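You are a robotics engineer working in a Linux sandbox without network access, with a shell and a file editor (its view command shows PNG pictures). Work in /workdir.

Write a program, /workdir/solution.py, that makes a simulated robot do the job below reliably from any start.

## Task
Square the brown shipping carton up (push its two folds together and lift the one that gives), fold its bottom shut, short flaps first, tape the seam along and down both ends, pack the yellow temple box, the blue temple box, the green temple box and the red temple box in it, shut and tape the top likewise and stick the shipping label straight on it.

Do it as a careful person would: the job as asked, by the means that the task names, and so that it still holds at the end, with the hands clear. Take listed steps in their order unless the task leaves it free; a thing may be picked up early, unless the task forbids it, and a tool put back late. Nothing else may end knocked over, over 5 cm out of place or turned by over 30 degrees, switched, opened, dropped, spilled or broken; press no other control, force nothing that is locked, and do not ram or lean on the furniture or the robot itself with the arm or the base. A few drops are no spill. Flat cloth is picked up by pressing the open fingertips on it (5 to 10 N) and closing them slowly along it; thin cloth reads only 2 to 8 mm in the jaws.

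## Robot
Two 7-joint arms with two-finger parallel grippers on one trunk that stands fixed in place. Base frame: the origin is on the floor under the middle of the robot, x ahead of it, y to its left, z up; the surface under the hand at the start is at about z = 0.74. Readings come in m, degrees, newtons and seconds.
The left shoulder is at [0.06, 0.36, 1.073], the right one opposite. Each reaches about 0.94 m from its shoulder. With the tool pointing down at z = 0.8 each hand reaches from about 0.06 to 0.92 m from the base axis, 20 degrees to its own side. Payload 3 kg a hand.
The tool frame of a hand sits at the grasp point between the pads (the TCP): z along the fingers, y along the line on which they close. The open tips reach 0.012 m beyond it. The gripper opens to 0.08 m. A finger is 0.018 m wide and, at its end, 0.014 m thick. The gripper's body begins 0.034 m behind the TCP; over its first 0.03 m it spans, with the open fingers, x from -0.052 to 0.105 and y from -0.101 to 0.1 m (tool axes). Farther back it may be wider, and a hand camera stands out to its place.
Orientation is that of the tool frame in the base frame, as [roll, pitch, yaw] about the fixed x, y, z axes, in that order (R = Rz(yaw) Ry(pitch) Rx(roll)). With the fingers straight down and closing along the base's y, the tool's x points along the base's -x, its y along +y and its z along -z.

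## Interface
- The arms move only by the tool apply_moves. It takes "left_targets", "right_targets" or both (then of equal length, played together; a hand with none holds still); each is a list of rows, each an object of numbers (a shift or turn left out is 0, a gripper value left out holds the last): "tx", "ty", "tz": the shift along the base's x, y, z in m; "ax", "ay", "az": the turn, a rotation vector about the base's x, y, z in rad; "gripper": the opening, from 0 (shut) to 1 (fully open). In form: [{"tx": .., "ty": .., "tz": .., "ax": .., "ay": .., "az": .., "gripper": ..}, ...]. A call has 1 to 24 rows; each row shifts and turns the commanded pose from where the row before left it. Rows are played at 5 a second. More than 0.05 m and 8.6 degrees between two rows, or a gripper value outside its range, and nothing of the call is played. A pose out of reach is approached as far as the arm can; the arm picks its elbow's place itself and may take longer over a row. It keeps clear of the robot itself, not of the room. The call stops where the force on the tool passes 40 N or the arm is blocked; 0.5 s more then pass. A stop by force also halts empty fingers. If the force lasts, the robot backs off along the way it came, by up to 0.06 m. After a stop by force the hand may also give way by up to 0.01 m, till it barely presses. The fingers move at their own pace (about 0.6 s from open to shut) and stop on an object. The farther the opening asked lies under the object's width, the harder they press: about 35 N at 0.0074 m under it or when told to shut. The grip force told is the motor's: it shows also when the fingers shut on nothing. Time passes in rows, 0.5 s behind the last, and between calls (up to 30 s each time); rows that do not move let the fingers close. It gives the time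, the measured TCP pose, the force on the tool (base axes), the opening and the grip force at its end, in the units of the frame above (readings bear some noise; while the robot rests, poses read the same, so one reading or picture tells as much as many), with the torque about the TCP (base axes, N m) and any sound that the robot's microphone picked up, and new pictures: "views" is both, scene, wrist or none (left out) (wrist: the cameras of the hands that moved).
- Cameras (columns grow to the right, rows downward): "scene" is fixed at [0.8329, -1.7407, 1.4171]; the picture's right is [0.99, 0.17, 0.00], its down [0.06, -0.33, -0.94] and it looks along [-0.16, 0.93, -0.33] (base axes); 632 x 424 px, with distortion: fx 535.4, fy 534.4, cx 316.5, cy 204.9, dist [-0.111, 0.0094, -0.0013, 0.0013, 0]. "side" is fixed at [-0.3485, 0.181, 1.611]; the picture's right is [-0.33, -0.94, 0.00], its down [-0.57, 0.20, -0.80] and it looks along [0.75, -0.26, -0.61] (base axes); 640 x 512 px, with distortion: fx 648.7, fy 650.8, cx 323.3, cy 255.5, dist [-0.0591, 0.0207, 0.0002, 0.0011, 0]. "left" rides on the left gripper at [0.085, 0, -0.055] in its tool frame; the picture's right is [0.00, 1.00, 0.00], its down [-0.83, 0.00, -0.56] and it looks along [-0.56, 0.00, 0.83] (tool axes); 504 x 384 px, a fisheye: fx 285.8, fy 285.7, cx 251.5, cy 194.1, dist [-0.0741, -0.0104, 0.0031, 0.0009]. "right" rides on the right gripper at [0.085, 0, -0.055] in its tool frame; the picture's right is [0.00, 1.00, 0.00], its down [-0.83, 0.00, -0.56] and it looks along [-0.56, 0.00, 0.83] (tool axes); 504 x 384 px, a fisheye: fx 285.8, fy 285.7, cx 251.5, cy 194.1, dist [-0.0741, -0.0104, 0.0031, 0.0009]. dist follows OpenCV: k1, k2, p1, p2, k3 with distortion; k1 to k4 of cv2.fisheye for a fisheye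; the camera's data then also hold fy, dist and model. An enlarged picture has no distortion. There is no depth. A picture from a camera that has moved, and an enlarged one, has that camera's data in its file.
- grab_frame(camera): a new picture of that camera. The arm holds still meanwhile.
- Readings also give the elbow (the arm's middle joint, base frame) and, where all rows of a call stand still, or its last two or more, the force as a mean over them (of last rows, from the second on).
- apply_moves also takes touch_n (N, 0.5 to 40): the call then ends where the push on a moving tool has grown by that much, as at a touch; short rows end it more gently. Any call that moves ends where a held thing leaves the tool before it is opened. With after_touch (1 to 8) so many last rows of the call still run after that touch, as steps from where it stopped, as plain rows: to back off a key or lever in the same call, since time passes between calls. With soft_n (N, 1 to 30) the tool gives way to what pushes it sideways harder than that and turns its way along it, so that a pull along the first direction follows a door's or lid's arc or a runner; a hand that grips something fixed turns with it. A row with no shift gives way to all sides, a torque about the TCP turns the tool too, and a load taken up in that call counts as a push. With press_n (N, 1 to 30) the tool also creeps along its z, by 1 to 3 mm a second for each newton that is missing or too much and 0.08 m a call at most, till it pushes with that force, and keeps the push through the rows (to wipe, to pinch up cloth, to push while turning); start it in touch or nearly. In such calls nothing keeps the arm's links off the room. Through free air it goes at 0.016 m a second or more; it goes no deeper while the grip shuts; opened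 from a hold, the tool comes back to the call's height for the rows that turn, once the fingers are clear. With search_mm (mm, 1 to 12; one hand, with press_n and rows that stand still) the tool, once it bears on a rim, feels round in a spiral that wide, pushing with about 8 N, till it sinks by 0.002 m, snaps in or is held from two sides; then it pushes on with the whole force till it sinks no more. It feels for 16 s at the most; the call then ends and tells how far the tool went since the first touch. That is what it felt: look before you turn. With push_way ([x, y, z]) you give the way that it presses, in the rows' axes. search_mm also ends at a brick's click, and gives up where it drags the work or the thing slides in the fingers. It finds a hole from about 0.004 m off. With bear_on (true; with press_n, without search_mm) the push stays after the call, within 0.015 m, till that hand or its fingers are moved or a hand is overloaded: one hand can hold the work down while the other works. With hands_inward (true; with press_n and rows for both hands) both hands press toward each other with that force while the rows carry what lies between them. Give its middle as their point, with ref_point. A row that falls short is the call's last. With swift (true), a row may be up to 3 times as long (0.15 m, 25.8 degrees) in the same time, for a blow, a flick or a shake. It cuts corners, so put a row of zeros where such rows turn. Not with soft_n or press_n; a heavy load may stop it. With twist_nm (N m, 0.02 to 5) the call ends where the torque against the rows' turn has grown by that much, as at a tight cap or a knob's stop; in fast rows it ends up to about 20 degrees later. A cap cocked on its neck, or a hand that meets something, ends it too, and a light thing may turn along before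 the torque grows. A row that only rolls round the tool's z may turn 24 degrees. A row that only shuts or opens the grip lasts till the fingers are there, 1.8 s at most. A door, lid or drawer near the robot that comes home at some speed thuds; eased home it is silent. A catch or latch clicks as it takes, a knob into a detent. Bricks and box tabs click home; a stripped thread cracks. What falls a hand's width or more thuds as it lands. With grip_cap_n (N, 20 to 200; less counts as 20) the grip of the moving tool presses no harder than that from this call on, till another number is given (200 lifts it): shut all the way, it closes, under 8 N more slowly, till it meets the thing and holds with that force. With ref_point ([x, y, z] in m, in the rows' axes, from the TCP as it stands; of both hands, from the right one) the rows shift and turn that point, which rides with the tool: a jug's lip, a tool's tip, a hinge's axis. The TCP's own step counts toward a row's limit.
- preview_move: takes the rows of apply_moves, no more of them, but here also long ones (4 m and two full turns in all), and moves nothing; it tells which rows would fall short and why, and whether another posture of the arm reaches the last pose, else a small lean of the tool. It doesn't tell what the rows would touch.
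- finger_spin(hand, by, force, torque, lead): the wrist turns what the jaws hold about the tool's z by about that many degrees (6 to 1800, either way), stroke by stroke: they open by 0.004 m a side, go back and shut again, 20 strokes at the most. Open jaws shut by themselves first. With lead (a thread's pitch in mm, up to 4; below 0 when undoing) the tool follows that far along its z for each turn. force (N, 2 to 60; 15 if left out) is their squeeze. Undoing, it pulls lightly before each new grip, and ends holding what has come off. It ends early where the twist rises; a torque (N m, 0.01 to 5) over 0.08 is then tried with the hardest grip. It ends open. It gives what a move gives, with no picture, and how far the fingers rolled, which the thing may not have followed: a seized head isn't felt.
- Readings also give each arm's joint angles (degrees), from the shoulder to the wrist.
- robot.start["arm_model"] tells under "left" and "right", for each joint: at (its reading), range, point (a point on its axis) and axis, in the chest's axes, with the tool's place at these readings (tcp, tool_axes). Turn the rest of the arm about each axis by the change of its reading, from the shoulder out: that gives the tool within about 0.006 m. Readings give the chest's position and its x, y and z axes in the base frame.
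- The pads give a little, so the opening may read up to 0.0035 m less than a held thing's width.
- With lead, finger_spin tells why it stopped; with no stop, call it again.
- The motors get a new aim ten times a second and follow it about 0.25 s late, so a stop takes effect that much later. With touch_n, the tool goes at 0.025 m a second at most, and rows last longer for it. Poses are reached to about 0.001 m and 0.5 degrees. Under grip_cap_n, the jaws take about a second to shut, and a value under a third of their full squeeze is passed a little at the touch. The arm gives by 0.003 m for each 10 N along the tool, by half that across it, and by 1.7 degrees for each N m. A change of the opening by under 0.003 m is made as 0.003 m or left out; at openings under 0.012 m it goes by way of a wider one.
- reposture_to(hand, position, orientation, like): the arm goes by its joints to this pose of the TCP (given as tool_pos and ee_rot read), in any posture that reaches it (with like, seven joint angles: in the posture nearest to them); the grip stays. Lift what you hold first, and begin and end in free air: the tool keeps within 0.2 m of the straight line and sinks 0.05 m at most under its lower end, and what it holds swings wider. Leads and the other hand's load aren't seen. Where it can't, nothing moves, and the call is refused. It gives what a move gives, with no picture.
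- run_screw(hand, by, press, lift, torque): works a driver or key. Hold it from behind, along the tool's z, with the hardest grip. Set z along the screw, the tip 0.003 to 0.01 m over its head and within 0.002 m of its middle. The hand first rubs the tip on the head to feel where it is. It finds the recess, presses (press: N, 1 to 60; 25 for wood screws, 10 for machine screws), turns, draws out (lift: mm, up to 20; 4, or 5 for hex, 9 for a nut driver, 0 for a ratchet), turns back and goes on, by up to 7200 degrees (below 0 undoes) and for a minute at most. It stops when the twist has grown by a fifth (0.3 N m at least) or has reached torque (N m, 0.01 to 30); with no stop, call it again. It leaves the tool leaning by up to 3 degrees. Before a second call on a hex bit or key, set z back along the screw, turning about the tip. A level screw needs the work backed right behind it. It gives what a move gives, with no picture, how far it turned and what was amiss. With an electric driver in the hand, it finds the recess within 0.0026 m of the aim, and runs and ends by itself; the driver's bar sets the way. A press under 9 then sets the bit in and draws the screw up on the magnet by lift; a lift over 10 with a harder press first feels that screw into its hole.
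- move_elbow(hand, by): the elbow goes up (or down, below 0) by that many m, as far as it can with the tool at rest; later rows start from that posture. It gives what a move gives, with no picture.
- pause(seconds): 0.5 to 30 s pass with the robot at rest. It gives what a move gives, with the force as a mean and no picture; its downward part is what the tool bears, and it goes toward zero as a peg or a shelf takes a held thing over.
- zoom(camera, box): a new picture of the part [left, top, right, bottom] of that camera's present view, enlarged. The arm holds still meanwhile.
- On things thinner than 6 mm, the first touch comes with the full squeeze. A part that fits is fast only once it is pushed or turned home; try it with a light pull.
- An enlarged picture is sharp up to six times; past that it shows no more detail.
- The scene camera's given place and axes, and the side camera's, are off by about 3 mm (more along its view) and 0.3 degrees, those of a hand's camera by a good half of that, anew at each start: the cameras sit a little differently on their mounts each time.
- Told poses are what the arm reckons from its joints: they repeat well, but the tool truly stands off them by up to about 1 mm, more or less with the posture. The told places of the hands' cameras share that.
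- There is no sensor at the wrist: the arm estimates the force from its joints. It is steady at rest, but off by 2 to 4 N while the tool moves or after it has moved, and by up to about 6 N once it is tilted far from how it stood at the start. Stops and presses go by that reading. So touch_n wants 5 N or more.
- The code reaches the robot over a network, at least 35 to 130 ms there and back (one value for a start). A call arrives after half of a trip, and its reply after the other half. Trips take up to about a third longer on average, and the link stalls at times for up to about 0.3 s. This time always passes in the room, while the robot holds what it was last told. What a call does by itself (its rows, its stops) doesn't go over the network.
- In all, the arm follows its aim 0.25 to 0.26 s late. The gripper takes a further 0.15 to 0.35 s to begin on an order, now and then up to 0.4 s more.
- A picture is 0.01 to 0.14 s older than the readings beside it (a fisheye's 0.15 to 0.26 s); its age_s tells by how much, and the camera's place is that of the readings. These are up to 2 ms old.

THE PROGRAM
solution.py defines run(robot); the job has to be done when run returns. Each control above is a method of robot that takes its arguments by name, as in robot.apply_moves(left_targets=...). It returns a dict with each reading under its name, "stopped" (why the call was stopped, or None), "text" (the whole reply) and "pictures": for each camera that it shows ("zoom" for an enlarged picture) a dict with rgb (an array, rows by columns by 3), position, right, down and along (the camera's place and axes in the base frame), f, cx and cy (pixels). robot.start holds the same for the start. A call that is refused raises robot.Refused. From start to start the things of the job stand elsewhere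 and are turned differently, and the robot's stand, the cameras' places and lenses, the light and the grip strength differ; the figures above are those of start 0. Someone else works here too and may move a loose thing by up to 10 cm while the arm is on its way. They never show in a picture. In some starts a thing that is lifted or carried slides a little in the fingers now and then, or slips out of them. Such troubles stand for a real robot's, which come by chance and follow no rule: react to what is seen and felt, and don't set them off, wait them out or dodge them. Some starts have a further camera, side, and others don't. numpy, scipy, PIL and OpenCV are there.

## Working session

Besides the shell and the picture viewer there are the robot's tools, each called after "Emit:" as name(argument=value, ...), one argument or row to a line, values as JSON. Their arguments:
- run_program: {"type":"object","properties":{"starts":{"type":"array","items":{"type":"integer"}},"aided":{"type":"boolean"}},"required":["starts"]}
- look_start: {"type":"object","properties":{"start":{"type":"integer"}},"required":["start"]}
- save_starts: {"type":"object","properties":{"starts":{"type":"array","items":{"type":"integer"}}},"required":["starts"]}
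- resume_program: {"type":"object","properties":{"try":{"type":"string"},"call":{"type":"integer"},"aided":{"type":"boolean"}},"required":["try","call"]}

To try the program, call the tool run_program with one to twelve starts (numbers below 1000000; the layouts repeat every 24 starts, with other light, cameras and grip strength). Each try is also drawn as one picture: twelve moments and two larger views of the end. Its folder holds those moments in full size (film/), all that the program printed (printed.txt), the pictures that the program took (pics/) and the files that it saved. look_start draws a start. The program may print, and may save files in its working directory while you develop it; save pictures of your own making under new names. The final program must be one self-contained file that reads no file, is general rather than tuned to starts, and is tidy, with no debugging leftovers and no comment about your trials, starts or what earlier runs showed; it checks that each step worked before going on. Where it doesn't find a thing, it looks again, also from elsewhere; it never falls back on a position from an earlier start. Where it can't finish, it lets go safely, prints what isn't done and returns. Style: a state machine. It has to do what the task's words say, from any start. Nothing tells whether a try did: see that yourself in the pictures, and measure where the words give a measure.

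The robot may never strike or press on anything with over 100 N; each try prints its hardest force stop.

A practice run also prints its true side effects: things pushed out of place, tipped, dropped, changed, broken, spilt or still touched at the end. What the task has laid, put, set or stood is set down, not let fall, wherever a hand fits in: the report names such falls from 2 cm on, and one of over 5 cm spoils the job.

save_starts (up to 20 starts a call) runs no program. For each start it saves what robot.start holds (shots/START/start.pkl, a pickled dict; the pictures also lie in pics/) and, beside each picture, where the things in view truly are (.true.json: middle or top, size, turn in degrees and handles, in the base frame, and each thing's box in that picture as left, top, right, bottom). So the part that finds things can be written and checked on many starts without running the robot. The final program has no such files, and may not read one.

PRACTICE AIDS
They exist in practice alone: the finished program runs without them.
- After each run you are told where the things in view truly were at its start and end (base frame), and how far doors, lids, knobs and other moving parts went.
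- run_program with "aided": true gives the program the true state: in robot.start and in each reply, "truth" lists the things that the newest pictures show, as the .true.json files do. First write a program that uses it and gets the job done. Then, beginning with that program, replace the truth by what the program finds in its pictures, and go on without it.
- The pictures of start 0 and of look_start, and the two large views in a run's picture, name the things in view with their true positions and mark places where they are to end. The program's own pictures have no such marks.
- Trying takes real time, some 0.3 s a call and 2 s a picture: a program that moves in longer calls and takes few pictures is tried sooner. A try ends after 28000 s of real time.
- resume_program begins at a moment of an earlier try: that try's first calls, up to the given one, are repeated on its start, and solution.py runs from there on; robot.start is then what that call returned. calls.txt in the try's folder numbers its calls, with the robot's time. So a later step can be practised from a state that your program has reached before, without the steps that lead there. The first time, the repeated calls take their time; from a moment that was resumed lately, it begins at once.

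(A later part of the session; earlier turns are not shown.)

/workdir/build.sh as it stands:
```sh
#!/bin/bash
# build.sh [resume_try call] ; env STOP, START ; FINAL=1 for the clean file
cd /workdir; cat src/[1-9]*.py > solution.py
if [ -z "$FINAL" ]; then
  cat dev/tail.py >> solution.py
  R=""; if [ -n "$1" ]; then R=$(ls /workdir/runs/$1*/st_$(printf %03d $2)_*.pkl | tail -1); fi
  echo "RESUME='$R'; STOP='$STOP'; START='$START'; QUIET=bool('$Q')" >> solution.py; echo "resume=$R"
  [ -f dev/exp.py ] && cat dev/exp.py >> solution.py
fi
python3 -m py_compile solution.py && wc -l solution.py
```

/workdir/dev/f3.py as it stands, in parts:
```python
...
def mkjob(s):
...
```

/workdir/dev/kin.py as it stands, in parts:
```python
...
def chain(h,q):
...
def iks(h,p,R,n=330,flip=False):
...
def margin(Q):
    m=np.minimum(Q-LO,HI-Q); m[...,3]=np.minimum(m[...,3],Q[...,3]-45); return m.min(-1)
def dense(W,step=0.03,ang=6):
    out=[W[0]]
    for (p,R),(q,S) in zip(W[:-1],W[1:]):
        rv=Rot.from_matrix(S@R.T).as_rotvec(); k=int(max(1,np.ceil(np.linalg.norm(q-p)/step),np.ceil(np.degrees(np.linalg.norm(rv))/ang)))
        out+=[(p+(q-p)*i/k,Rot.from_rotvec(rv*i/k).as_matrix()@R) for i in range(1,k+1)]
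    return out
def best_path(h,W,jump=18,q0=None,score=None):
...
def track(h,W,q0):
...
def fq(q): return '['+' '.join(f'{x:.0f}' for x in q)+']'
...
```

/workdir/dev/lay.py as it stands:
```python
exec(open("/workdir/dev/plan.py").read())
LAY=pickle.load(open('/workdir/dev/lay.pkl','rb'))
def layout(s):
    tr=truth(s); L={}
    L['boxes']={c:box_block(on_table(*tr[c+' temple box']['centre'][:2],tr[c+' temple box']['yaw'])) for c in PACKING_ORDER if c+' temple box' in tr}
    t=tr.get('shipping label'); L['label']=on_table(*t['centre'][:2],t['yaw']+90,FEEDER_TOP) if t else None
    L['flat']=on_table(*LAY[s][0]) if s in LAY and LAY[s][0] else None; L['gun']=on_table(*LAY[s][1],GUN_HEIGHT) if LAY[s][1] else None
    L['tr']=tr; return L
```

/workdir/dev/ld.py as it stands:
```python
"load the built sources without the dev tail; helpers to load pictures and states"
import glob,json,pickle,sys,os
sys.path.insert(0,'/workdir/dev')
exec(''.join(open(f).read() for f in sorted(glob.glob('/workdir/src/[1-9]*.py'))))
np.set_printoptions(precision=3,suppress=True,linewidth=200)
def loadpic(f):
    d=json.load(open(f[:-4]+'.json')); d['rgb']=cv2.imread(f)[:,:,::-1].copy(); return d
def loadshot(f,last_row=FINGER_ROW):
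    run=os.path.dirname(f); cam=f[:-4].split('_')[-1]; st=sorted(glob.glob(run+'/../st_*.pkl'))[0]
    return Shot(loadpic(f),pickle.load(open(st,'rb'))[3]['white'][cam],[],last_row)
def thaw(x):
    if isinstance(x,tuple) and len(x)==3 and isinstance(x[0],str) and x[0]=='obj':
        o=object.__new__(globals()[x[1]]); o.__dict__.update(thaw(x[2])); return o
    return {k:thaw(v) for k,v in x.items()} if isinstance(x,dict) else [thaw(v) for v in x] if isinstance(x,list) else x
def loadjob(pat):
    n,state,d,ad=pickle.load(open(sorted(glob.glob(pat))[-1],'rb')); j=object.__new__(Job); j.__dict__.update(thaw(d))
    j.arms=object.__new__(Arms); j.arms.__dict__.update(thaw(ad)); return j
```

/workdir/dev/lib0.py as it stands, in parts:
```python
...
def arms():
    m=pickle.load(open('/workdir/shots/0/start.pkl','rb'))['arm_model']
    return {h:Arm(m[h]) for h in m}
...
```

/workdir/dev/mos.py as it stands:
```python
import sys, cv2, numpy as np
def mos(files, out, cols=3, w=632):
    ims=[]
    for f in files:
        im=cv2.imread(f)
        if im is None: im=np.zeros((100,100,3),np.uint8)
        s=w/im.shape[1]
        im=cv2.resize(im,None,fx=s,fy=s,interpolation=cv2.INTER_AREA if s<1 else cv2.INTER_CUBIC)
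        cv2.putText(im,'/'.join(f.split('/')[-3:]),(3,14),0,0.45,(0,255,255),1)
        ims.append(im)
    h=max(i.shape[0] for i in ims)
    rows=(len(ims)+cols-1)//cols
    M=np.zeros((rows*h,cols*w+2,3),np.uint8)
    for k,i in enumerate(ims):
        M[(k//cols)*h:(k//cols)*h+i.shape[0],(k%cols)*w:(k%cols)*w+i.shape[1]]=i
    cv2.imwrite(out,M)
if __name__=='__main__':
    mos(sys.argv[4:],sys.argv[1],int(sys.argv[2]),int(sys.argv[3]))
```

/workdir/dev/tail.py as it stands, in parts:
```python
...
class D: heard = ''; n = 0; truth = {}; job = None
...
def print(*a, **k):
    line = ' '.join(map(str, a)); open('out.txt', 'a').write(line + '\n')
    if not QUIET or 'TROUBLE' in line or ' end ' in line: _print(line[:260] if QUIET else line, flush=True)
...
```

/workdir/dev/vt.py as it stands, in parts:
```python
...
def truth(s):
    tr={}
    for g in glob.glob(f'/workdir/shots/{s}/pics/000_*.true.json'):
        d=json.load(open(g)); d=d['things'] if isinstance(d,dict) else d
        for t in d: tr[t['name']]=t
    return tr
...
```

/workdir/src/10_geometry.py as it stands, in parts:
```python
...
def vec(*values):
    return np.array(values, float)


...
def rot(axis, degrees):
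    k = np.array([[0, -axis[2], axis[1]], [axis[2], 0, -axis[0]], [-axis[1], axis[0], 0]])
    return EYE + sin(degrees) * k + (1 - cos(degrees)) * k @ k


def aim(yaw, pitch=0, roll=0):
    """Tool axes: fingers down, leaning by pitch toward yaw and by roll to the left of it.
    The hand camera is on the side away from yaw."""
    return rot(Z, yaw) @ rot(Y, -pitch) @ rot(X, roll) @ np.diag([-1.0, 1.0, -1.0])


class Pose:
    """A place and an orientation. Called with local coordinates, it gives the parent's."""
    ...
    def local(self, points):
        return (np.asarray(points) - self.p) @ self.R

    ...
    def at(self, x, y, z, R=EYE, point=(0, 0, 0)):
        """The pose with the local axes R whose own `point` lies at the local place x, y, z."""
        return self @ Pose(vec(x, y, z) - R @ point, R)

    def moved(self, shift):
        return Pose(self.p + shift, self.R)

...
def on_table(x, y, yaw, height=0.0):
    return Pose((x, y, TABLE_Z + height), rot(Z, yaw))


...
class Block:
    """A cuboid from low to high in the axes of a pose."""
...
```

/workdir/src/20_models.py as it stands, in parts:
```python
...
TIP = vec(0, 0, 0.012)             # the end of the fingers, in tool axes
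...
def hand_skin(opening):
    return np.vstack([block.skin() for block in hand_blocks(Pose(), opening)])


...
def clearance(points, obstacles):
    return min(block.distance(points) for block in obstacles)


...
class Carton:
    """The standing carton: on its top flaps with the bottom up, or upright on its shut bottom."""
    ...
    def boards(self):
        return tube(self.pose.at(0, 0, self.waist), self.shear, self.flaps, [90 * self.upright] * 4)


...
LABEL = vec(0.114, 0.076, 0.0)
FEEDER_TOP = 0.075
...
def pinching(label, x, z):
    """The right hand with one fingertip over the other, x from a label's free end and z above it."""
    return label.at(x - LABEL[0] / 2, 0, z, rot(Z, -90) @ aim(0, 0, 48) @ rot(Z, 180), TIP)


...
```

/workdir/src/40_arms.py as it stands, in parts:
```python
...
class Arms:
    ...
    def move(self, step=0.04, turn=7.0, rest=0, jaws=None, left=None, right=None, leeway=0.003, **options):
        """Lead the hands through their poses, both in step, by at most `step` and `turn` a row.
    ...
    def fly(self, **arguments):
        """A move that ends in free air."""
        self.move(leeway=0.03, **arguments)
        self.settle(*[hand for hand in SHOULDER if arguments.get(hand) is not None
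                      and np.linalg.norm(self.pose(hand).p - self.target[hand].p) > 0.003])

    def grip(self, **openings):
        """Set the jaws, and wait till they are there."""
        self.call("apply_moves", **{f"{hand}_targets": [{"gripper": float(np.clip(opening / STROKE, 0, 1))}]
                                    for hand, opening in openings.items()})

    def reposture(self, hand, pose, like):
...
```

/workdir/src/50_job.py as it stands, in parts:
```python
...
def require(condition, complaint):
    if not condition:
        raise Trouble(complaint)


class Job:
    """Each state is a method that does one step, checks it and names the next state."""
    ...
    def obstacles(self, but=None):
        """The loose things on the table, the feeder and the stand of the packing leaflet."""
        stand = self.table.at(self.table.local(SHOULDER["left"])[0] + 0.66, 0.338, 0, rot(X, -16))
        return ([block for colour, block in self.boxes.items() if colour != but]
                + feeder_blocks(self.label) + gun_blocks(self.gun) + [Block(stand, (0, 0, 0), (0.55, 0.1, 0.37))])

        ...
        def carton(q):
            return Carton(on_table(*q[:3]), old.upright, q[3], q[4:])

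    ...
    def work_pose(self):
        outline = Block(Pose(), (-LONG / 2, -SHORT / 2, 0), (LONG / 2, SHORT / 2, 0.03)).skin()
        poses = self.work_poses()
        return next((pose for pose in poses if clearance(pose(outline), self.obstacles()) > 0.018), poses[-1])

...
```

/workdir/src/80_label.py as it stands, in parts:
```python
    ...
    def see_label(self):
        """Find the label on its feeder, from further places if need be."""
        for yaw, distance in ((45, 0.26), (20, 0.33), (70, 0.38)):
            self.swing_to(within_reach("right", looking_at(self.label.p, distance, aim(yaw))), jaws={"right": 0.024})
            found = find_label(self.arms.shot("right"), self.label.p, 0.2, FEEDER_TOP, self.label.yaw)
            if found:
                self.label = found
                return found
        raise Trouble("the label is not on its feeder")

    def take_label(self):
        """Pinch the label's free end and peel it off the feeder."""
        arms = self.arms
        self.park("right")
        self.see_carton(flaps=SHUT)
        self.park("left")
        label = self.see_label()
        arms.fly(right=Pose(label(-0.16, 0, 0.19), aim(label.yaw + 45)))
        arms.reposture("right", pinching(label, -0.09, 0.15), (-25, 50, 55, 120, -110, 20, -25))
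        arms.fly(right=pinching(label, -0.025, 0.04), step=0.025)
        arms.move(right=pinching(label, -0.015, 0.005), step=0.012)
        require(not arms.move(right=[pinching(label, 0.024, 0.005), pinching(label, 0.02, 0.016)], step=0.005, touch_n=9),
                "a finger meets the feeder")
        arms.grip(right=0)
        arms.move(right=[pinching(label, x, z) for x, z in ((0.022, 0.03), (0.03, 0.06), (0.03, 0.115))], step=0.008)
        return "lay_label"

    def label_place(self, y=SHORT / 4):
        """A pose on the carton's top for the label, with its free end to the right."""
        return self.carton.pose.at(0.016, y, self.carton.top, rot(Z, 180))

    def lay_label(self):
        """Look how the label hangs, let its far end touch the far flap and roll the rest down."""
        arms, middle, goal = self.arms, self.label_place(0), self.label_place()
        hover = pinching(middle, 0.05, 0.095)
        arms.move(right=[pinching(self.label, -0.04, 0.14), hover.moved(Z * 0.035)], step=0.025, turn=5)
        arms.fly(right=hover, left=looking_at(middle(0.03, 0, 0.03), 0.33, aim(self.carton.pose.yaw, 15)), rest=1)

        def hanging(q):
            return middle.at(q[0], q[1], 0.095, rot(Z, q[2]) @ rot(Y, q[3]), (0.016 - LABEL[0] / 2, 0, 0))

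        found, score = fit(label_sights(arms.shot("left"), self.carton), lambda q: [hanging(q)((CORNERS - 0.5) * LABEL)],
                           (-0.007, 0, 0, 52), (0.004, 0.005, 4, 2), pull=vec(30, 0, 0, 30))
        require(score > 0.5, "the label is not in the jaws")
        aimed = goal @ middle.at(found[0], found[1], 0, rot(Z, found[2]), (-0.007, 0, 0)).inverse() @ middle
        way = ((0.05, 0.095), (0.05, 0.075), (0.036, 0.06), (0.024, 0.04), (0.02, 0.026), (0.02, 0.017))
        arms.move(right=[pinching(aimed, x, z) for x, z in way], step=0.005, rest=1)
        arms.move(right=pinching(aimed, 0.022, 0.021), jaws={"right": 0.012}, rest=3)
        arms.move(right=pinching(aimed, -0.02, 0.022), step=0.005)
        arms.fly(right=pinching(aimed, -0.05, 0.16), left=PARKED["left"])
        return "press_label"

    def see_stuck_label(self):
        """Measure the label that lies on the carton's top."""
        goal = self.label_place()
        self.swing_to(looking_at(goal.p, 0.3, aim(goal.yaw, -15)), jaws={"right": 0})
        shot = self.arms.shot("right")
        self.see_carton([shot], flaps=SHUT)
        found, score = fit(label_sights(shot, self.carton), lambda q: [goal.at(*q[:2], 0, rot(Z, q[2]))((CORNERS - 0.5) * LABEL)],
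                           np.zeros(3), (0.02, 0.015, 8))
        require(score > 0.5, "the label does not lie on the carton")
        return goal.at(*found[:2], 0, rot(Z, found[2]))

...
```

```bash
cd /workdir; cat > /tmp/a.py <<'EOF'
exec(open('/workdir/dev/f3.py').read().split("if __name__")[0])
import kin
from kin import fq
sk=hand_skin(0.024)
def sc(Q,t): return np.where((Q[:,0]<25)&(Q[:,1]>0)&(np.abs(Q[:,2])<100),kin.margin(Q),-50)
for s in (0,1,2,4,5,6,9,11,12,20,22):
    j=mkjob(s); j.boxes={}; j.carton=Carton(j.work_pose(),True,90,[90]*4); L=j.label; mid=j.label_place(0); o=str(s)
    t=truth(s).get('carton leaflet')
    for p in (42,48):
        def pinching(label,x,z): return label.at(x - LABEL[0] / 2, 0, z, rot(Z, -90) @ aim(0, 0, 90-p), TIP)
        P=[pinching(L,*a) for a in((-.09,.15),(-.025,.04),(-.015,.005),(.024,.005),(.03,.115),(-.04,.14))]+[pinching(mid,.05,.13),pinching(j.label_place(),.02,.017)]
        W=[(p.p,p.R) for p in P]; D=[Pose(*w) for w in kin.dense(W)]
        m,T=kin.best_path('right',W,score=sc)
        o+=f" | l{min(clearance(d(sk),j.obstacles()[-1:]) for d in D)*1000:.0f} c{min(clearance(d(sk),j.carton.boards()) for d in D[:-8])*1000:.0f} m{m:.0f} "+(T if isinstance(T,str) else fq(T[0])+fq(T[8])+fq(T[-1]))
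    print(o)
EOF
python3 /tmp/a.py
```

```text
0 | l60 c71 m0 [-17 16 53 147 -10 -23 78][12 47 30 123 4 -31 59][-50 61 58 95 -7 72 -25] | l60 c82 m8 [-20 13 54 145 -16 -13 85][18 42 24 123 5 -22 63][-46 52 52 98 -3 68 -28]
1 | l74 c32 m-50 [110 8 -70 133 154 4 -55][84 44 -46 117 150 22 -31][25 54 -39 81 64 98 -57] | l71 c33 m1 [17 2 18 154 2 -18 88][23 37 15 130 14 -30 72][-40 59 53 89 -7 70 -23]
2 | l57 c72 m2 [1 18 42 141 15 -23 65][24 47 19 115 9 -29 67][-41 63 55 85 -5 74 -24] | l54 c82 m-50 [5 16 44 134 50 -13 35][25 45 22 113 25 -20 53][-11 43 14 88 28 74 -43]
4 | l60 c42 m-50 [108 12 -68 135 122 15 -30][87 48 -49 116 138 32 -25][32 59 -51 80 73 105 -59] | l52 c43 m9 [-17 17 57 121 152 -10 -78][25 38 16 101 154 -0 -78][-4 43 5 87 33 76 -45]
5 | l34 c72 m3 [4 21 43 136 30 -23 53][23 50 23 110 21 -28 56][-50 61 58 95 -7 72 -25] | l34 c83 m-50 [109 34 -67 124 102 20 12][91 64 -55 100 119 28 12][40 57 -59 93 71 101 -66]
6 | l-14 c50 m16 [2 22 39 111 136 -5 -61][24 48 17 85 146 -1 -73][-33 46 35 94 16 74 -40] | l-14 c52 m16 [-6 20 44 132 22 -9 51][18 48 20 109 5 -15 64][-47 53 53 98 -4 68 -27]
9 | l112 c73 m-1 broken 29/37 | l105 c83 m-50 [110 17 -52 128 120 -7 -2][98 54 -48 110 128 12 7][29 51 -41 84 62 93 -57]
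11 | l78 c74 m-50 [98 28 -47 113 147 -6 -27][75 53 -31 88 158 -1 -35][28 50 -43 90 63 98 -63] | l76 c85 m-50 [77 24 -28 105 162 -15 -50][63 51 -15 84 142 -10 -29][-24 40 25 98 21 70 -43]
12 | l56 c54 m32 [13 12 29 126 103 10 -31][24 43 21 98 127 6 -60][-21 49 25 84 23 77 -40] | l55 c57 m25 [11 12 32 128 79 7 -7][25 43 24 99 103 -1 -37][-29 49 37 89 10 70 -33]
20 | l-2 c31 m38 [-24 12 61 132 100 10 -34][24 36 15 108 124 14 -57][-43 44 41 103 12 72 -41] | l-2 c34 m36 [-10 8 47 134 81 11 -13][23 37 18 108 109 6 -43][-35 37 33 106 16 68 -44]
22 | l30 c70 m30 [17 15 25 122 101 8 -28][25 46 22 93 121 3 -55][-24 42 23 94 24 76 -45] | l30 c74 m28 [12 16 31 125 73 5 -1][21 48 29 97 87 -5 -24][-30 42 32 98 16 69 -40]
```

```bash
cd /workdir; cat > /tmp/a.py <<'EOF'
exec(open('/workdir/dev/f3.py').read().split("if __name__")[0])
sk=hand_skin(0.024)
for s in range(24):
    tr=truth(s); t=tr.get('carton leaflet'); l=tr.get('shipping label')
    if not t or not l: print(s,'none'); continue
    if s in (3,7,10,16,17,18,19,21): continue
    Lf=on_table(*t['centre'][:2],t['yaw']); blk=[Block(Lf.at(-0.21,-0.058,0,rot(X,-16)),(0,0,0),(0.42,0.1,0.31))]
    L=on_table(*l['centre'][:2],l['yaw']+90,FEEDER_TOP); v=T0.local(on_table(*tr['brown shipping carton']['centre'][:2],0).p if 'brown shipping carton' in tr else Lf.p)[1]
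    o=f"{s} leaf{np.round(T0.local(Lf.p)[:2],2)} {t['yaw']+45:.0f} label{np.round(T0.local(L.p)[:2],2)} {L.yaw-45:.0f}"
    for spin in(180,0):
        P=[pinching(L,*a).at(0,0,0,rot(Z,spin-180)) for a in((-.09,.15),(-.025,.04),(-.015,.005),(.024,.005),(.03,.06),(.03,.115),(0.0,.115),(-.04,.14))]
        o+=' | '+' '.join(f'{clearance(p(sk),blk)*1000:.0f}' for p in P)
    print(o)
EOF
python3 /tmp/a.py
```

```text
0 none
1 none
2 none
3 none
4 none
5 none
6 none
7 none
8 leaf[0.72 0.56] 0 label[0.4 0.5] 0 | 217 136 121 96 101 111 133 171 | 217 136 121 96 101 111 133 171
9 none
10 none
11 none
12 none
13 leaf[0.67 0.51] 0 label[0.35 0.45] 0 | 217 135 120 95 100 110 132 170 | 217 135 120 95 100 110 132 170
14 none
15 none
16 none
17 none
18 none
19 none
20 none
21 none
22 none
23 none
```

```bash
cd /workdir; python3 - <<'EOF'
p='src/20_models.py'; s=open(p).read()
s=s.replace("aim(0, 0, 48) @ rot(Z, 180), TIP)","aim(0, 0, 45) @ rot(Z, 180), TIP)")
open(p,'w').write(s)
p='src/80_label.py'; s=open(p).read()
s=s.replace('jaws={"right": 0.024})','jaws={"right": 0.032})')
s=s.replace('''        arms.move(right=pinching(label, -0.015, 0.005), step=0.012)
        require(not arms.move(right=[pinching(label, 0.024, 0.005), pinching(label, 0.02, 0.016)], step=0.005, touch_n=9),''','''        arms.move(right=pinching(label, -0.002, 0.007), step=0.012)
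        require(not arms.move(right=[pinching(label, 0.027, 0.007), pinching(label, 0.021, 0.017)], step=0.005, touch_n=9),''')
s=s.replace('''        arms.move(right=[pinching(self.label, -0.04, 0.14), hover.moved(Z * 0.035)], step=0.025, turn=5)
''','''        arms.fly(right=pinching(self.label, -0.07, 0.18), step=0.025)
        arms.reposture("right", hover.moved(Z * 0.07), (-58, 70, 75, 95, -30, 70, -186))
''')
s=s.replace("hover = pinching(middle, 0.05, 0.095)","hover = pinching(middle, 0.055, 0.095)").replace("(-0.007, 0, 0, 52)","(-0.002, 0, 0, 55)").replace("rot(Z, found[2]), (-0.007, 0, 0))","rot(Z, found[2]))")
s=s.replace("way = ((0.05, 0.095), (0.05, 0.075), (0.036, 0.06), (0.024, 0.04), (0.02, 0.026), (0.02, 0.017))","way = ((0.055, 0.095), (0.055, 0.079), (0.037, 0.06), (0.025, 0.04), (0.021, 0.026), (0.021, 0.018))")
s=s.replace("pinching(aimed, 0.022, 0.021)","pinching(aimed, 0.023, 0.022)")
open(p,'w').write(s)
EOF
cat > /tmp/a.py <<'EOF'
exec(open('/workdir/dev/f3.py').read().split("if __name__")[0])
import kin
from kin import fq
sk=hand_skin(0.024)
def near(P,like):
    Q=kin.iks('right',P.p,P.R); return Q[((Q-like)**2).sum(1).argmin()]
for s in (0,1,2,4,5,6,9,11,12,20,22):
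    j=mkjob(s); j.boxes={}; j.carton=Carton(j.work_pose(),True,90,[90]*4); L=j.label; mid=j.label_place(0)
    q0=near(pinching(L,-.09,.15),(-25,50,55,120,-110,20,-25))
    m,T=kin.track('right',[(p.p,p.R) for p in [pinching(L,*a) for a in((-.09,.15),(-.025,.04),(-.002,.007),(.027,.007),(.03,.115),(-.07,.18))]],q0)
    q1=near(pinching(mid,.055,.165),(-58,70,75,95,-30,70,-186))
    m2,T2=kin.track('right',[(p.p,p.R) for p in (pinching(mid,.055,.165),pinching(mid,.055,.095),pinching(j.label_place(),.055,.095),pinching(j.label_place(),.021,.018),pinching(j.label_place(),-.02,.022),pinching(j.label_place(),-.05,.16))],q1)
    P,R=kin.chain('right',np.linspace(T[-1],q1,12)); H=[Pose(p[-1],r) for p,r in zip(P,R)]
    print(s,round(m),round(m2),'low',round(min(h(0,0.017,.11)[2] for h in H)-.74,3),'leaf',round(min(clearance(h(sk),j.obstacles()[-1:]) for h in H),3),'cart',round(clearance(pinching(L,-.002,.007)(sk),j.carton.boards()),3),fq(T[-1]),fq(q1))
EOF
python3 /tmp/a.py; cat > dev/exp.py <<'EOF'
def label_carton(s):
    s.gun_place = s.gun; s.taped = True; s.grip = None; return 'tidy_gun'
Job.label_carton = label_carton
EOF
./build.sh 070_start5 408
```

```text
0 32 14 low 0.135 leaf 0.083 cart 0.068 [-45 40 79 131 -100 14 -31] [-70 66 88 107 -22 80 -183]
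1 26 15 low 0.149 leaf 0.159 cart 0.008 [-61 44 91 140 -110 29 -14] [-61 66 85 99 -22 80 -182]
2 31 15 low 0.136 leaf 0.097 cart 0.053 [-38 41 76 125 -102 20 -23] [-61 66 85 99 -22 80 -182]
4 31 15 low 0.147 leaf 0.136 cart 0.01 [-52 38 80 133 -102 13 -29] [-61 66 85 99 -22 80 -182]
5 31 14 low 0.125 leaf 0.05 cart 0.087 [-35 42 74 122 -102 23 -22] [-70 66 88 107 -22 80 -183]
6 30 14 low 0.124 leaf 0.051 cart 0.056 [-38 44 71 119 -93 16 -40] [-70 66 88 107 -22 80 -183]
9 30 15 low 0.145 leaf 0.125 cart 0.082 [-44 42 91 136 -109 40 -2] [-61 66 85 99 -22 80 -182]
11 35 14 low 0.124 leaf 0.046 cart 0.112 [-28 37 77 124 -104 35 -3] [-70 66 88 107 -22 80 -183]
12 26 15 low 0.127 leaf 0.105 cart 0.056 [-45 63 83 125 -95 28 -58] [-61 66 85 99 -22 80 -182]
20 16 13 low 0.127 leaf 0.058 cart 0.04 [-50 38 74 133 -69 4 -73] [-79 67 90 114 -23 82 -184]
22 23 14 low 0.125 leaf 0.05 cart 0.08 [-41 64 82 121 -94 29 -58] [-70 66 88 107 -22 80 -183]
resume=/workdir/runs/070_start5/st_408_label_carton.pkl
1816 solution.py
```

Emit:
resume_program(
  try="070_start5",
  call=408,
  aided=true,
)

```text
start 5: the program ran to its end; ended at 928 s after 20 calls; force stops 0; side effects: ship label is still touched; picture: runs/073_start5/film.png
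truly, at the start (base frame, m): brown shipping carton middle [0.602, -0.241, 0.742], turned -36.0 degrees; yellow temple box middle [0.492, -0.093, 0.757], turned 49.0 degrees; brown shipping carton inside top [0.576, -0.277, 0.828], turned -36.0 degrees; blue temple box middle [0.384, -0.05, 0.757], turned 55.0 degrees; green temple box middle [0.571, 0.023, 0.757], turned -160.0 degrees; red temple box middle [0.501, 0.105, 0.757], turned -163.0 degrees; shipping label middle [0.656, 0.141, 0.815], turned -48.0 degrees; label feeder middle [0.676, 0.158, 0.777], turned -48.0 degrees; brown shipping carton left bottom flap middle [0.521, -0.294, 0.749], turned to 0.0 degrees (shut 90.0, open 0.0); brown shipping carton front bottom flap middle [0.547, -0.317, 0.742], turned to 0.0 degrees (shut 90.0, open 0.0); brown shipping carton left wall middle [0.573, -0.221, 0.749], turned to 2.0 degrees (shut 90.0, open 0.0); brown shipping carton left top flap middle [0.626, -0.148, 0.749], turned to 0.0 degrees (shut 90.0, open 0.0); brown shipping carton back bottom flap middle [0.685, -0.416, 0.752], turned to 0.0 degrees (shut 90.0, open 0.0); brown shipping carton front top flap middle [0.656, -0.165, 0.742], turned to 0.0 degrees (shut 90.0, open 0.0); brown shipping carton back wall middle [0.74, -0.34, 0.752], turned to 178.0 degrees (shut 90.0, open 0.0); brown shipping carton right bottom flap middle [0.716, -0.433, 0.745], turned to -0.0 degrees (shut 90.0, open 0.0)
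truly, at the end (base frame, m): brown shipping carton middle [0.699, -0.183, 0.792], turned -61.0 degrees; shipping label middle [0.656, 0.141, 0.816], turned -48.0 degrees; label feeder middle [0.676, 0.158, 0.777], turned -48.0 degrees; brown shipping carton left wall middle [0.566, -0.121, 0.792], turned to 87.9 degrees (shut 90.0, open 0.0); brown shipping carton left top flap middle [0.588, -0.158, 0.839], turned to 89.9 degrees (shut 90.0, open 0.0); brown shipping carton front top flap middle [0.661, -0.204, 0.843], turned to 90.2 degrees (shut 90.0, open 0.0); carton leaflet middle [0.93, -0.077, 0.888], turned -41.0 degrees; brown shipping carton back top flap middle [0.587, -0.251, 0.843], turned to 90.1 degrees (shut 90.0, open 0.0); brown shipping carton back bottom flap middle [0.587, -0.251, 0.742], turned to 90.0 degrees (shut 90.0, open 0.0); brown shipping carton back wall middle [0.549, -0.272, 0.792], turned to 92.1 degrees (shut 90.0, open 0.0); brown shipping carton right top flap middle [0.661, -0.297, 0.839], turned to 89.9 degrees (shut 90.0, open 0.0); brown shipping carton right wall middle [0.682, -0.334, 0.792], turned to 87.9 degrees (shut 90.0, open 0.0)
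truly, parts that move: brown shipping carton left bottom flap turns from 90 (shut) to 0 (open) degrees: 0 at the start, 0 to 0 on the way, 0 at the end; brown shipping carton front bottom flap turns from 90 (shut) to 0 (open) degrees: 0 at the start, 0 to 90 on the way, 90 at the end; brown shipping carton left wall turns from 90 (shut) to 0 (open) degrees: 2 at the start, 2 to 87.9 on the way, 87.9 at the end; brown shipping carton left top flap turns from 90 (shut) to 0 (open) degrees: 0 at the start, 0 to 89.9 on the way, 89.9 at the end; brown shipping carton back bottom flap turns from 90 (shut) to 0 (open) degrees: 0 at the start, 0 to 90 on the way, 90 at the end; brown shipping carton front top flap turns from 90 (shut) to 0 (open) degrees: 0 at the start, 0 to 90.2 on the way, 90.2 at the end; brown shipping carton back wall turns from 90 (shut) to 0 (open) degrees: 178 at the start, 92.1 to 178 on the way, 92.1 at the end; brown shipping carton right bottom flap turns from 90 (shut) to 0 (open) degrees: -0 at the start, -0 to -0 on the way, -0 at the end
408 label_carton t=885 real=0
408 tidy_gun t=885 real=0
  410 gun y27 moved[-25 26 0] slack12 s0.69 err[-0 0 0] 1
  416 gun y52 moved[-6 10 0] slack-58 s0.78 err[1 1 0] 1
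416 take_label t=902 real=15
  420 see d[2 -1] y-61.6 sh92 fl[90 90 90 90] s0.86 err[-4 1] 0.6 Kb90 Kt90 Ft90 Lt90 Lw88 Rt90 
428 TROUBLE a finger meets the feeder ['take_label:1597', 'require:698']
  428  Kb90 Kt90 Ft90 Lt90 Lw88 Rt90  l[-585 -52 400] F[2 -0 -1] w0 e0 r[-296 159 90] F[1 1 0] w32 e0
```

```bash
cd /workdir; tail -4 runs/073_start5/log.txt | cut -c1-260; python3 - <<'EOF'
exec(open('/workdir/dev/ld.py').read())
L=on_table(0.656,0.141,42,0.075)
import re
for l in open('runs/073_start5/log.txt').read().splitlines()[-3:]:
    p=np.array(re.search(r' r\[(.*?)\]',l).group(1).split(),float)/1000; print(L.local(p)+vec(0.057+0.0085,0,-0.0085))
EOF
```

```text
425 reposture_to t=922.3 r[542 35 974] F[3 0 1] w32.2 q[-31 36 67 124 -109 17 -11]    | Kb90 Kt90 Ft90 Lt90 Lw88 Rt90  cart[-6 1] 0.6
426 apply_moves t=924.4 r[591 78 863] F[1 -1 1] w32.2 q[-16 58 56 108 -124 24 -9]    | Kb90 Kt90 Ft90 Lt90 Lw88 Rt90  cart[-6 1] 0.6
427 apply_moves t=925.9 r[608 94 830] F[-0 -2 2] w32.2 q[-12 63 54 101 -125 23 -10]    | Kb90 Kt90 Ft90 Lt90 Lw88 Rt90  cart[-6 1] 0.6
428 apply_moves t=927.7 r[623 106 830] F[1 0 0] w32.2 q[-10 65 53 96 -122 23 -13]  stopped in row 6 (right hand): the force on the tool changed by as much as was asked; the commanded pose now lies on the row's line, as far along as the tool got  | Kb90 Kt90 Ft
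[-0.025 -0.003  0.04 ]
[-0.002 -0.003  0.007]
[ 0.018 -0.004  0.007]
```

```bash
cd /workdir; python3 - <<'EOF'
p='src/80_label.py'; s=open(p).read()
s=s.replace('jaws={"right": 0.032})','jaws={"right": 0.052})')
a=s.index('        arms.move(right=pinching(label, -0.002, 0.007), step=0.012)'); b=s.index('        return "lay_label"')
s=s[:a]+'''        arms.move(right=pinching(label, 0.005, 0.006), step=0.012)
        require(not arms.move(right=pinching(label, 0.03, 0.006), step=0.005, touch_n=10), "a finger meets the feeder")
        arms.move(right=pinching(label, 0.033, 0.021), step=0.004)
        arms.grip(right=0.03)
        arms.move(right=pinching(label, 0.0235, 0.017), step=0.004)
        arms.grip(right=0)
        arms.move(right=[pinching(label, x, z) for x, z in ((0.024, 0.03), (0.034, 0.06), (0.034, 0.115))], step=0.008)
'''+s[b:]
open(p,'w').write(s)
EOF
rm dev/exp.py; ./build.sh 073_start5 416
```

```text
resume=/workdir/runs/073_start5/st_416_take_label.pkl
1815 solution.py
```

Emit:
resume_program(
  try="073_start5",
  call=416,
  aided=true,
)

```text
start 5: the program ran to its end; ended at 1023 s after 44 calls; force stops 0; side effects: none; picture: runs/074_start5/film.png
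truly, at the start (base frame, m): brown shipping carton middle [0.602, -0.241, 0.742], turned -36.0 degrees; yellow temple box middle [0.492, -0.093, 0.757], turned 49.0 degrees; brown shipping carton inside top [0.576, -0.277, 0.828], turned -36.0 degrees; blue temple box middle [0.384, -0.05, 0.757], turned 55.0 degrees; green temple box middle [0.571, 0.023, 0.757], turned -160.0 degrees; red temple box middle [0.501, 0.105, 0.757], turned -163.0 degrees; shipping label middle [0.656, 0.141, 0.815], turned -48.0 degrees; label feeder middle [0.676, 0.158, 0.777], turned -48.0 degrees; brown shipping carton left bottom flap middle [0.521, -0.294, 0.749], turned to 0.0 degrees (shut 90.0, open 0.0); brown shipping carton front bottom flap middle [0.547, -0.317, 0.742], turned to 0.0 degrees (shut 90.0, open 0.0); brown shipping carton left wall middle [0.573, -0.221, 0.749], turned to 2.0 degrees (shut 90.0, open 0.0); brown shipping carton left top flap middle [0.626, -0.148, 0.749], turned to 0.0 degrees (shut 90.0, open 0.0); brown shipping carton back bottom flap middle [0.685, -0.416, 0.752], turned to 0.0 degrees (shut 90.0, open 0.0); brown shipping carton front top flap middle [0.656, -0.165, 0.742], turned to 0.0 degrees (shut 90.0, open 0.0); brown shipping carton back wall middle [0.74, -0.34, 0.752], turned to 178.0 degrees (shut 90.0, open 0.0); brown shipping carton right bottom flap middle [0.716, -0.433, 0.745], turned to -0.0 degrees (shut 90.0, open 0.0)
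truly, at the end (base frame, m): brown shipping carton middle [0.699, -0.183, 0.792], turned -61.0 degrees; shipping label middle [0.672, -0.224, 0.845], turned 29.0 degrees; brown shipping carton right top flap middle [0.661, -0.297, 0.839], turned to 89.9 degrees (shut 90.0, open 0.0); brown shipping carton back top flap middle [0.587, -0.251, 0.843], turned to 90.0 degrees (shut 90.0, open 0.0); brown shipping carton back wall middle [0.549, -0.272, 0.792], turned to 92.1 degrees (shut 90.0, open 0.0); brown shipping carton right wall middle [0.682, -0.334, 0.792], turned to 87.9 degrees (shut 90.0, open 0.0); brown shipping carton front top flap middle [0.661, -0.204, 0.843], turned to 90.1 degrees (shut 90.0, open 0.0)
truly, parts that move: brown shipping carton left bottom flap turns from 90 (shut) to 0 (open) degrees: 0 at the start, 0 to 0 on the way, 0 at the end; brown shipping carton front bottom flap turns from 90 (shut) to 0 (open) degrees: 0 at the start, 0 to 90 on the way, 90 at the end; brown shipping carton left wall turns from 90 (shut) to 0 (open) degrees: 2 at the start, 2 to 87.9 on the way, 87.9 at the end; brown shipping carton left top flap turns from 90 (shut) to 0 (open) degrees: 0 at the start, 0 to 89.9 on the way, 89.9 at the end; brown shipping carton back bottom flap turns from 90 (shut) to 0 (open) degrees: 0 at the start, 0 to 90 on the way, 90 at the end; brown shipping carton front top flap turns from 90 (shut) to 0 (open) degrees: 0 at the start, 0 to 90.2 on the way, 90.1 at the end; brown shipping carton back wall turns from 90 (shut) to 0 (open) degrees: 178 at the start, 92.1 to 178 on the way, 92.1 at the end; brown shipping carton right bottom flap turns from 90 (shut) to 0 (open) degrees: -0 at the start, -0 to -0 on the way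, -0 at the end
416 take_label t=902 real=0
  420 see d[2 -2] y-61.4 sh92 fl[90 90 90 90] s0.85 err[-3 1] 0.4 Kb90 Kt90 Ft90 Lt90 Lw88 Rt90 
433 lay_label t=935 real=34
442 press_label t=961 real=68
  445 see d[-2 6] y-61.2 sh92 fl[90 90 90 90] s0.90 err[-0 -4] 0.2 Kb90 Kt90 Ft90 Lt90 Lw88 Rt90 
  445 stuck [22 43] -0.1 s1.00 true[20 39 105] 0 tilt0
  459 see d[0 -1] y-61.2 sh92 fl[90 90 90 90] s0.90 err[-0 -3] 0.2 Kb90 Kt90 Ft90 Lt90 Lw88 Rt90 
  459 stuck [21 43] -0.3 s1.00 true[20 40 105] 0 tilt0
460 finish t=1023 real=119
460 end None real=120
```

```bash
cd /workdir; sed -n '18,26p;30,42p' runs/074_start5/log.txt | cut -c1-125; python3 dev/mos.py /tmp/m.png 3 420 $(ls runs/074_start5/fit_43[6-9]*) $(ls runs/074_start5/pics/*_right.png | tail -1) runs/074_start5/film/11*.png
```

```text
434 apply_moves t=936.4 r[557 47 1004] F[2 0 -0] w0.2 q[-32 36 69 121 -100 18 -20]    | Kb90 Kt90 Ft90 Lt90 Lw88 Rt90  cart[-
435 reposture_to t=941.2 r[637 -254 1020] F[1 1 -3] w0.2 q[-62 66 84 100 -21 80 -182]    | Kb90 Kt90 Ft90 Lt90 Lw88 Rt90  car
436 apply_moves t=944.6 l[572 -137 1115] F[-0 -0 -2] w0.0 q[33 21 12 88 0 57 -18] r[637 -253 949] F[2 1 -1] w0.2 q[-61 69 79 
437 grab_frame t=None     | Kb90 Kt90 Ft90 Lt90 Lw88 Rt90  cart[-6 1] 0.4
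438 apply_moves t=950.8 r[693 -255 898] F[1 1 -2] w0.2 q[-50 74 72 86 -26 77 -189]    | Kb90 Kt90 Ft90 Lt90 Lw88 Rt90  cart[-
439 apply_moves t=952.9 r[696 -261 872] F[2 -1 -0] w0.2 q[-49 76 71 85 -27 76 -191]    | Kb90 Kt90 Ft90 Lt90 Lw88 Rt90  cart[
440 apply_moves t=954.4 r[694 -258 877] F[1 -1 -2] w12.2 q[-49 76 71 86 -27 76 -190]    | Kb90 Kt90 Ft90 Lt90 Lw88 Rt90  cart
441 apply_moves t=956.8 r[714 -296 876] F[1 2 -2] w12.2 q[-48 76 70 78 -26 81 -194]    | Kb90 Kt90 Ft90 Lt90 Lw88 Rt90  cart[
442 apply_moves t=960.9 l[301 260 1140] F[-1 -0 -1] w0.0 q[23 -56 0 154 0 83 -22] r[729 -323 1014] F[1 2 -2] w12.2 q[-46 69 7
446 apply_moves t=974.4 r[654 -182 870] F[1 0 -1] w0.0 q[1 29 17 112 -12 41 -94]    | Kb90 Kt90 Ft90 Lt90 Lw88 Rt90  cart[-3 
447 apply_moves t=976.7 r[654 -183 858] F[2 -0 2] w0.0 q[1 30 16 112 -13 40 -94]  stopped in row 8 (right hand): the force on
448 apply_moves t=978.5 r[654 -182 865] F[1 -0 -2] w0.0 q[1 29 17 112 -12 41 -94]    | Kb90 Kt90 Ft90 Lt90 Lw88 Rt90  cart[-3
449 apply_moves t=983.9 r[678 -227 866] F[1 2 -0] w0.0 q[-3 31 16 109 -12 42 -99]    | Kb90 Kt90 Ft90 Lt90 Lw88 Rt90  cart[-3
450 apply_moves t=989.0 r[699 -266 865] F[1 0 -1] w0.0 q[-6 33 16 105 -12 44 -103]    | Kb90 Kt90 Ft90 Lt90 Lw88 Rt90  cart[-
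451 apply_moves t=990.9 r[699 -266 865] F[1 -0 -1] w25.9 q[-6 33 16 105 -12 44 -103]    | Kb90 Kt90 Ft90 Lt90 Lw88 Rt90  cart
452 apply_moves t=996.3 r[675 -221 865] F[1 -0 0] w25.9 q[-3 31 17 109 -13 42 -98]    | Kb90 Kt90 Ft90 Lt90 Lw88 Rt90  cart[-
453 apply_moves t=1001.4 r[653 -181 866] F[0 0 -0] w25.9 q[-0 29 18 112 -13 41 -94]    | Kb90 Kt90 Ft90 Lt90 Lw88 Rt90  cart[
454 apply_moves t=1003.2 r[653 -181 866] F[0 0 -0] w48.0 q[-0 29 18 112 -13 41 -94]    | Kb90 Kt90 Ft90 Lt90 Lw88 Rt90  cart[
455 apply_moves t=1008.7 r[678 -227 866] F[1 1 0] w48.0 q[-4 31 17 109 -13 42 -99]    | Kb90 Kt90 Ft90 Lt90 Lw88 Rt90  cart[-
456 apply_moves t=1013.9 r[700 -266 866] F[1 -0 -0] w48.0 q[-7 33 16 105 -13 44 -103]    | Kb90 Kt90 Ft90 Lt90 Lw88 Rt90  car
457 apply_moves t=1015.2 r[699 -266 958] F[1 1 -1] w48.0 q[-8 25 19 103 -9 53 -105]    | Kb90 Kt90 Ft90 Lt90 Lw88 Rt90  cart[
458 apply_moves t=1016.9 r[653 -182 1070] F[1 1 1] w0.0 q[2 12 20 105 -21 64 -88]    | Kb90 Kt90 Ft90 Lt90 Lw88 Rt90  cart[-3
```

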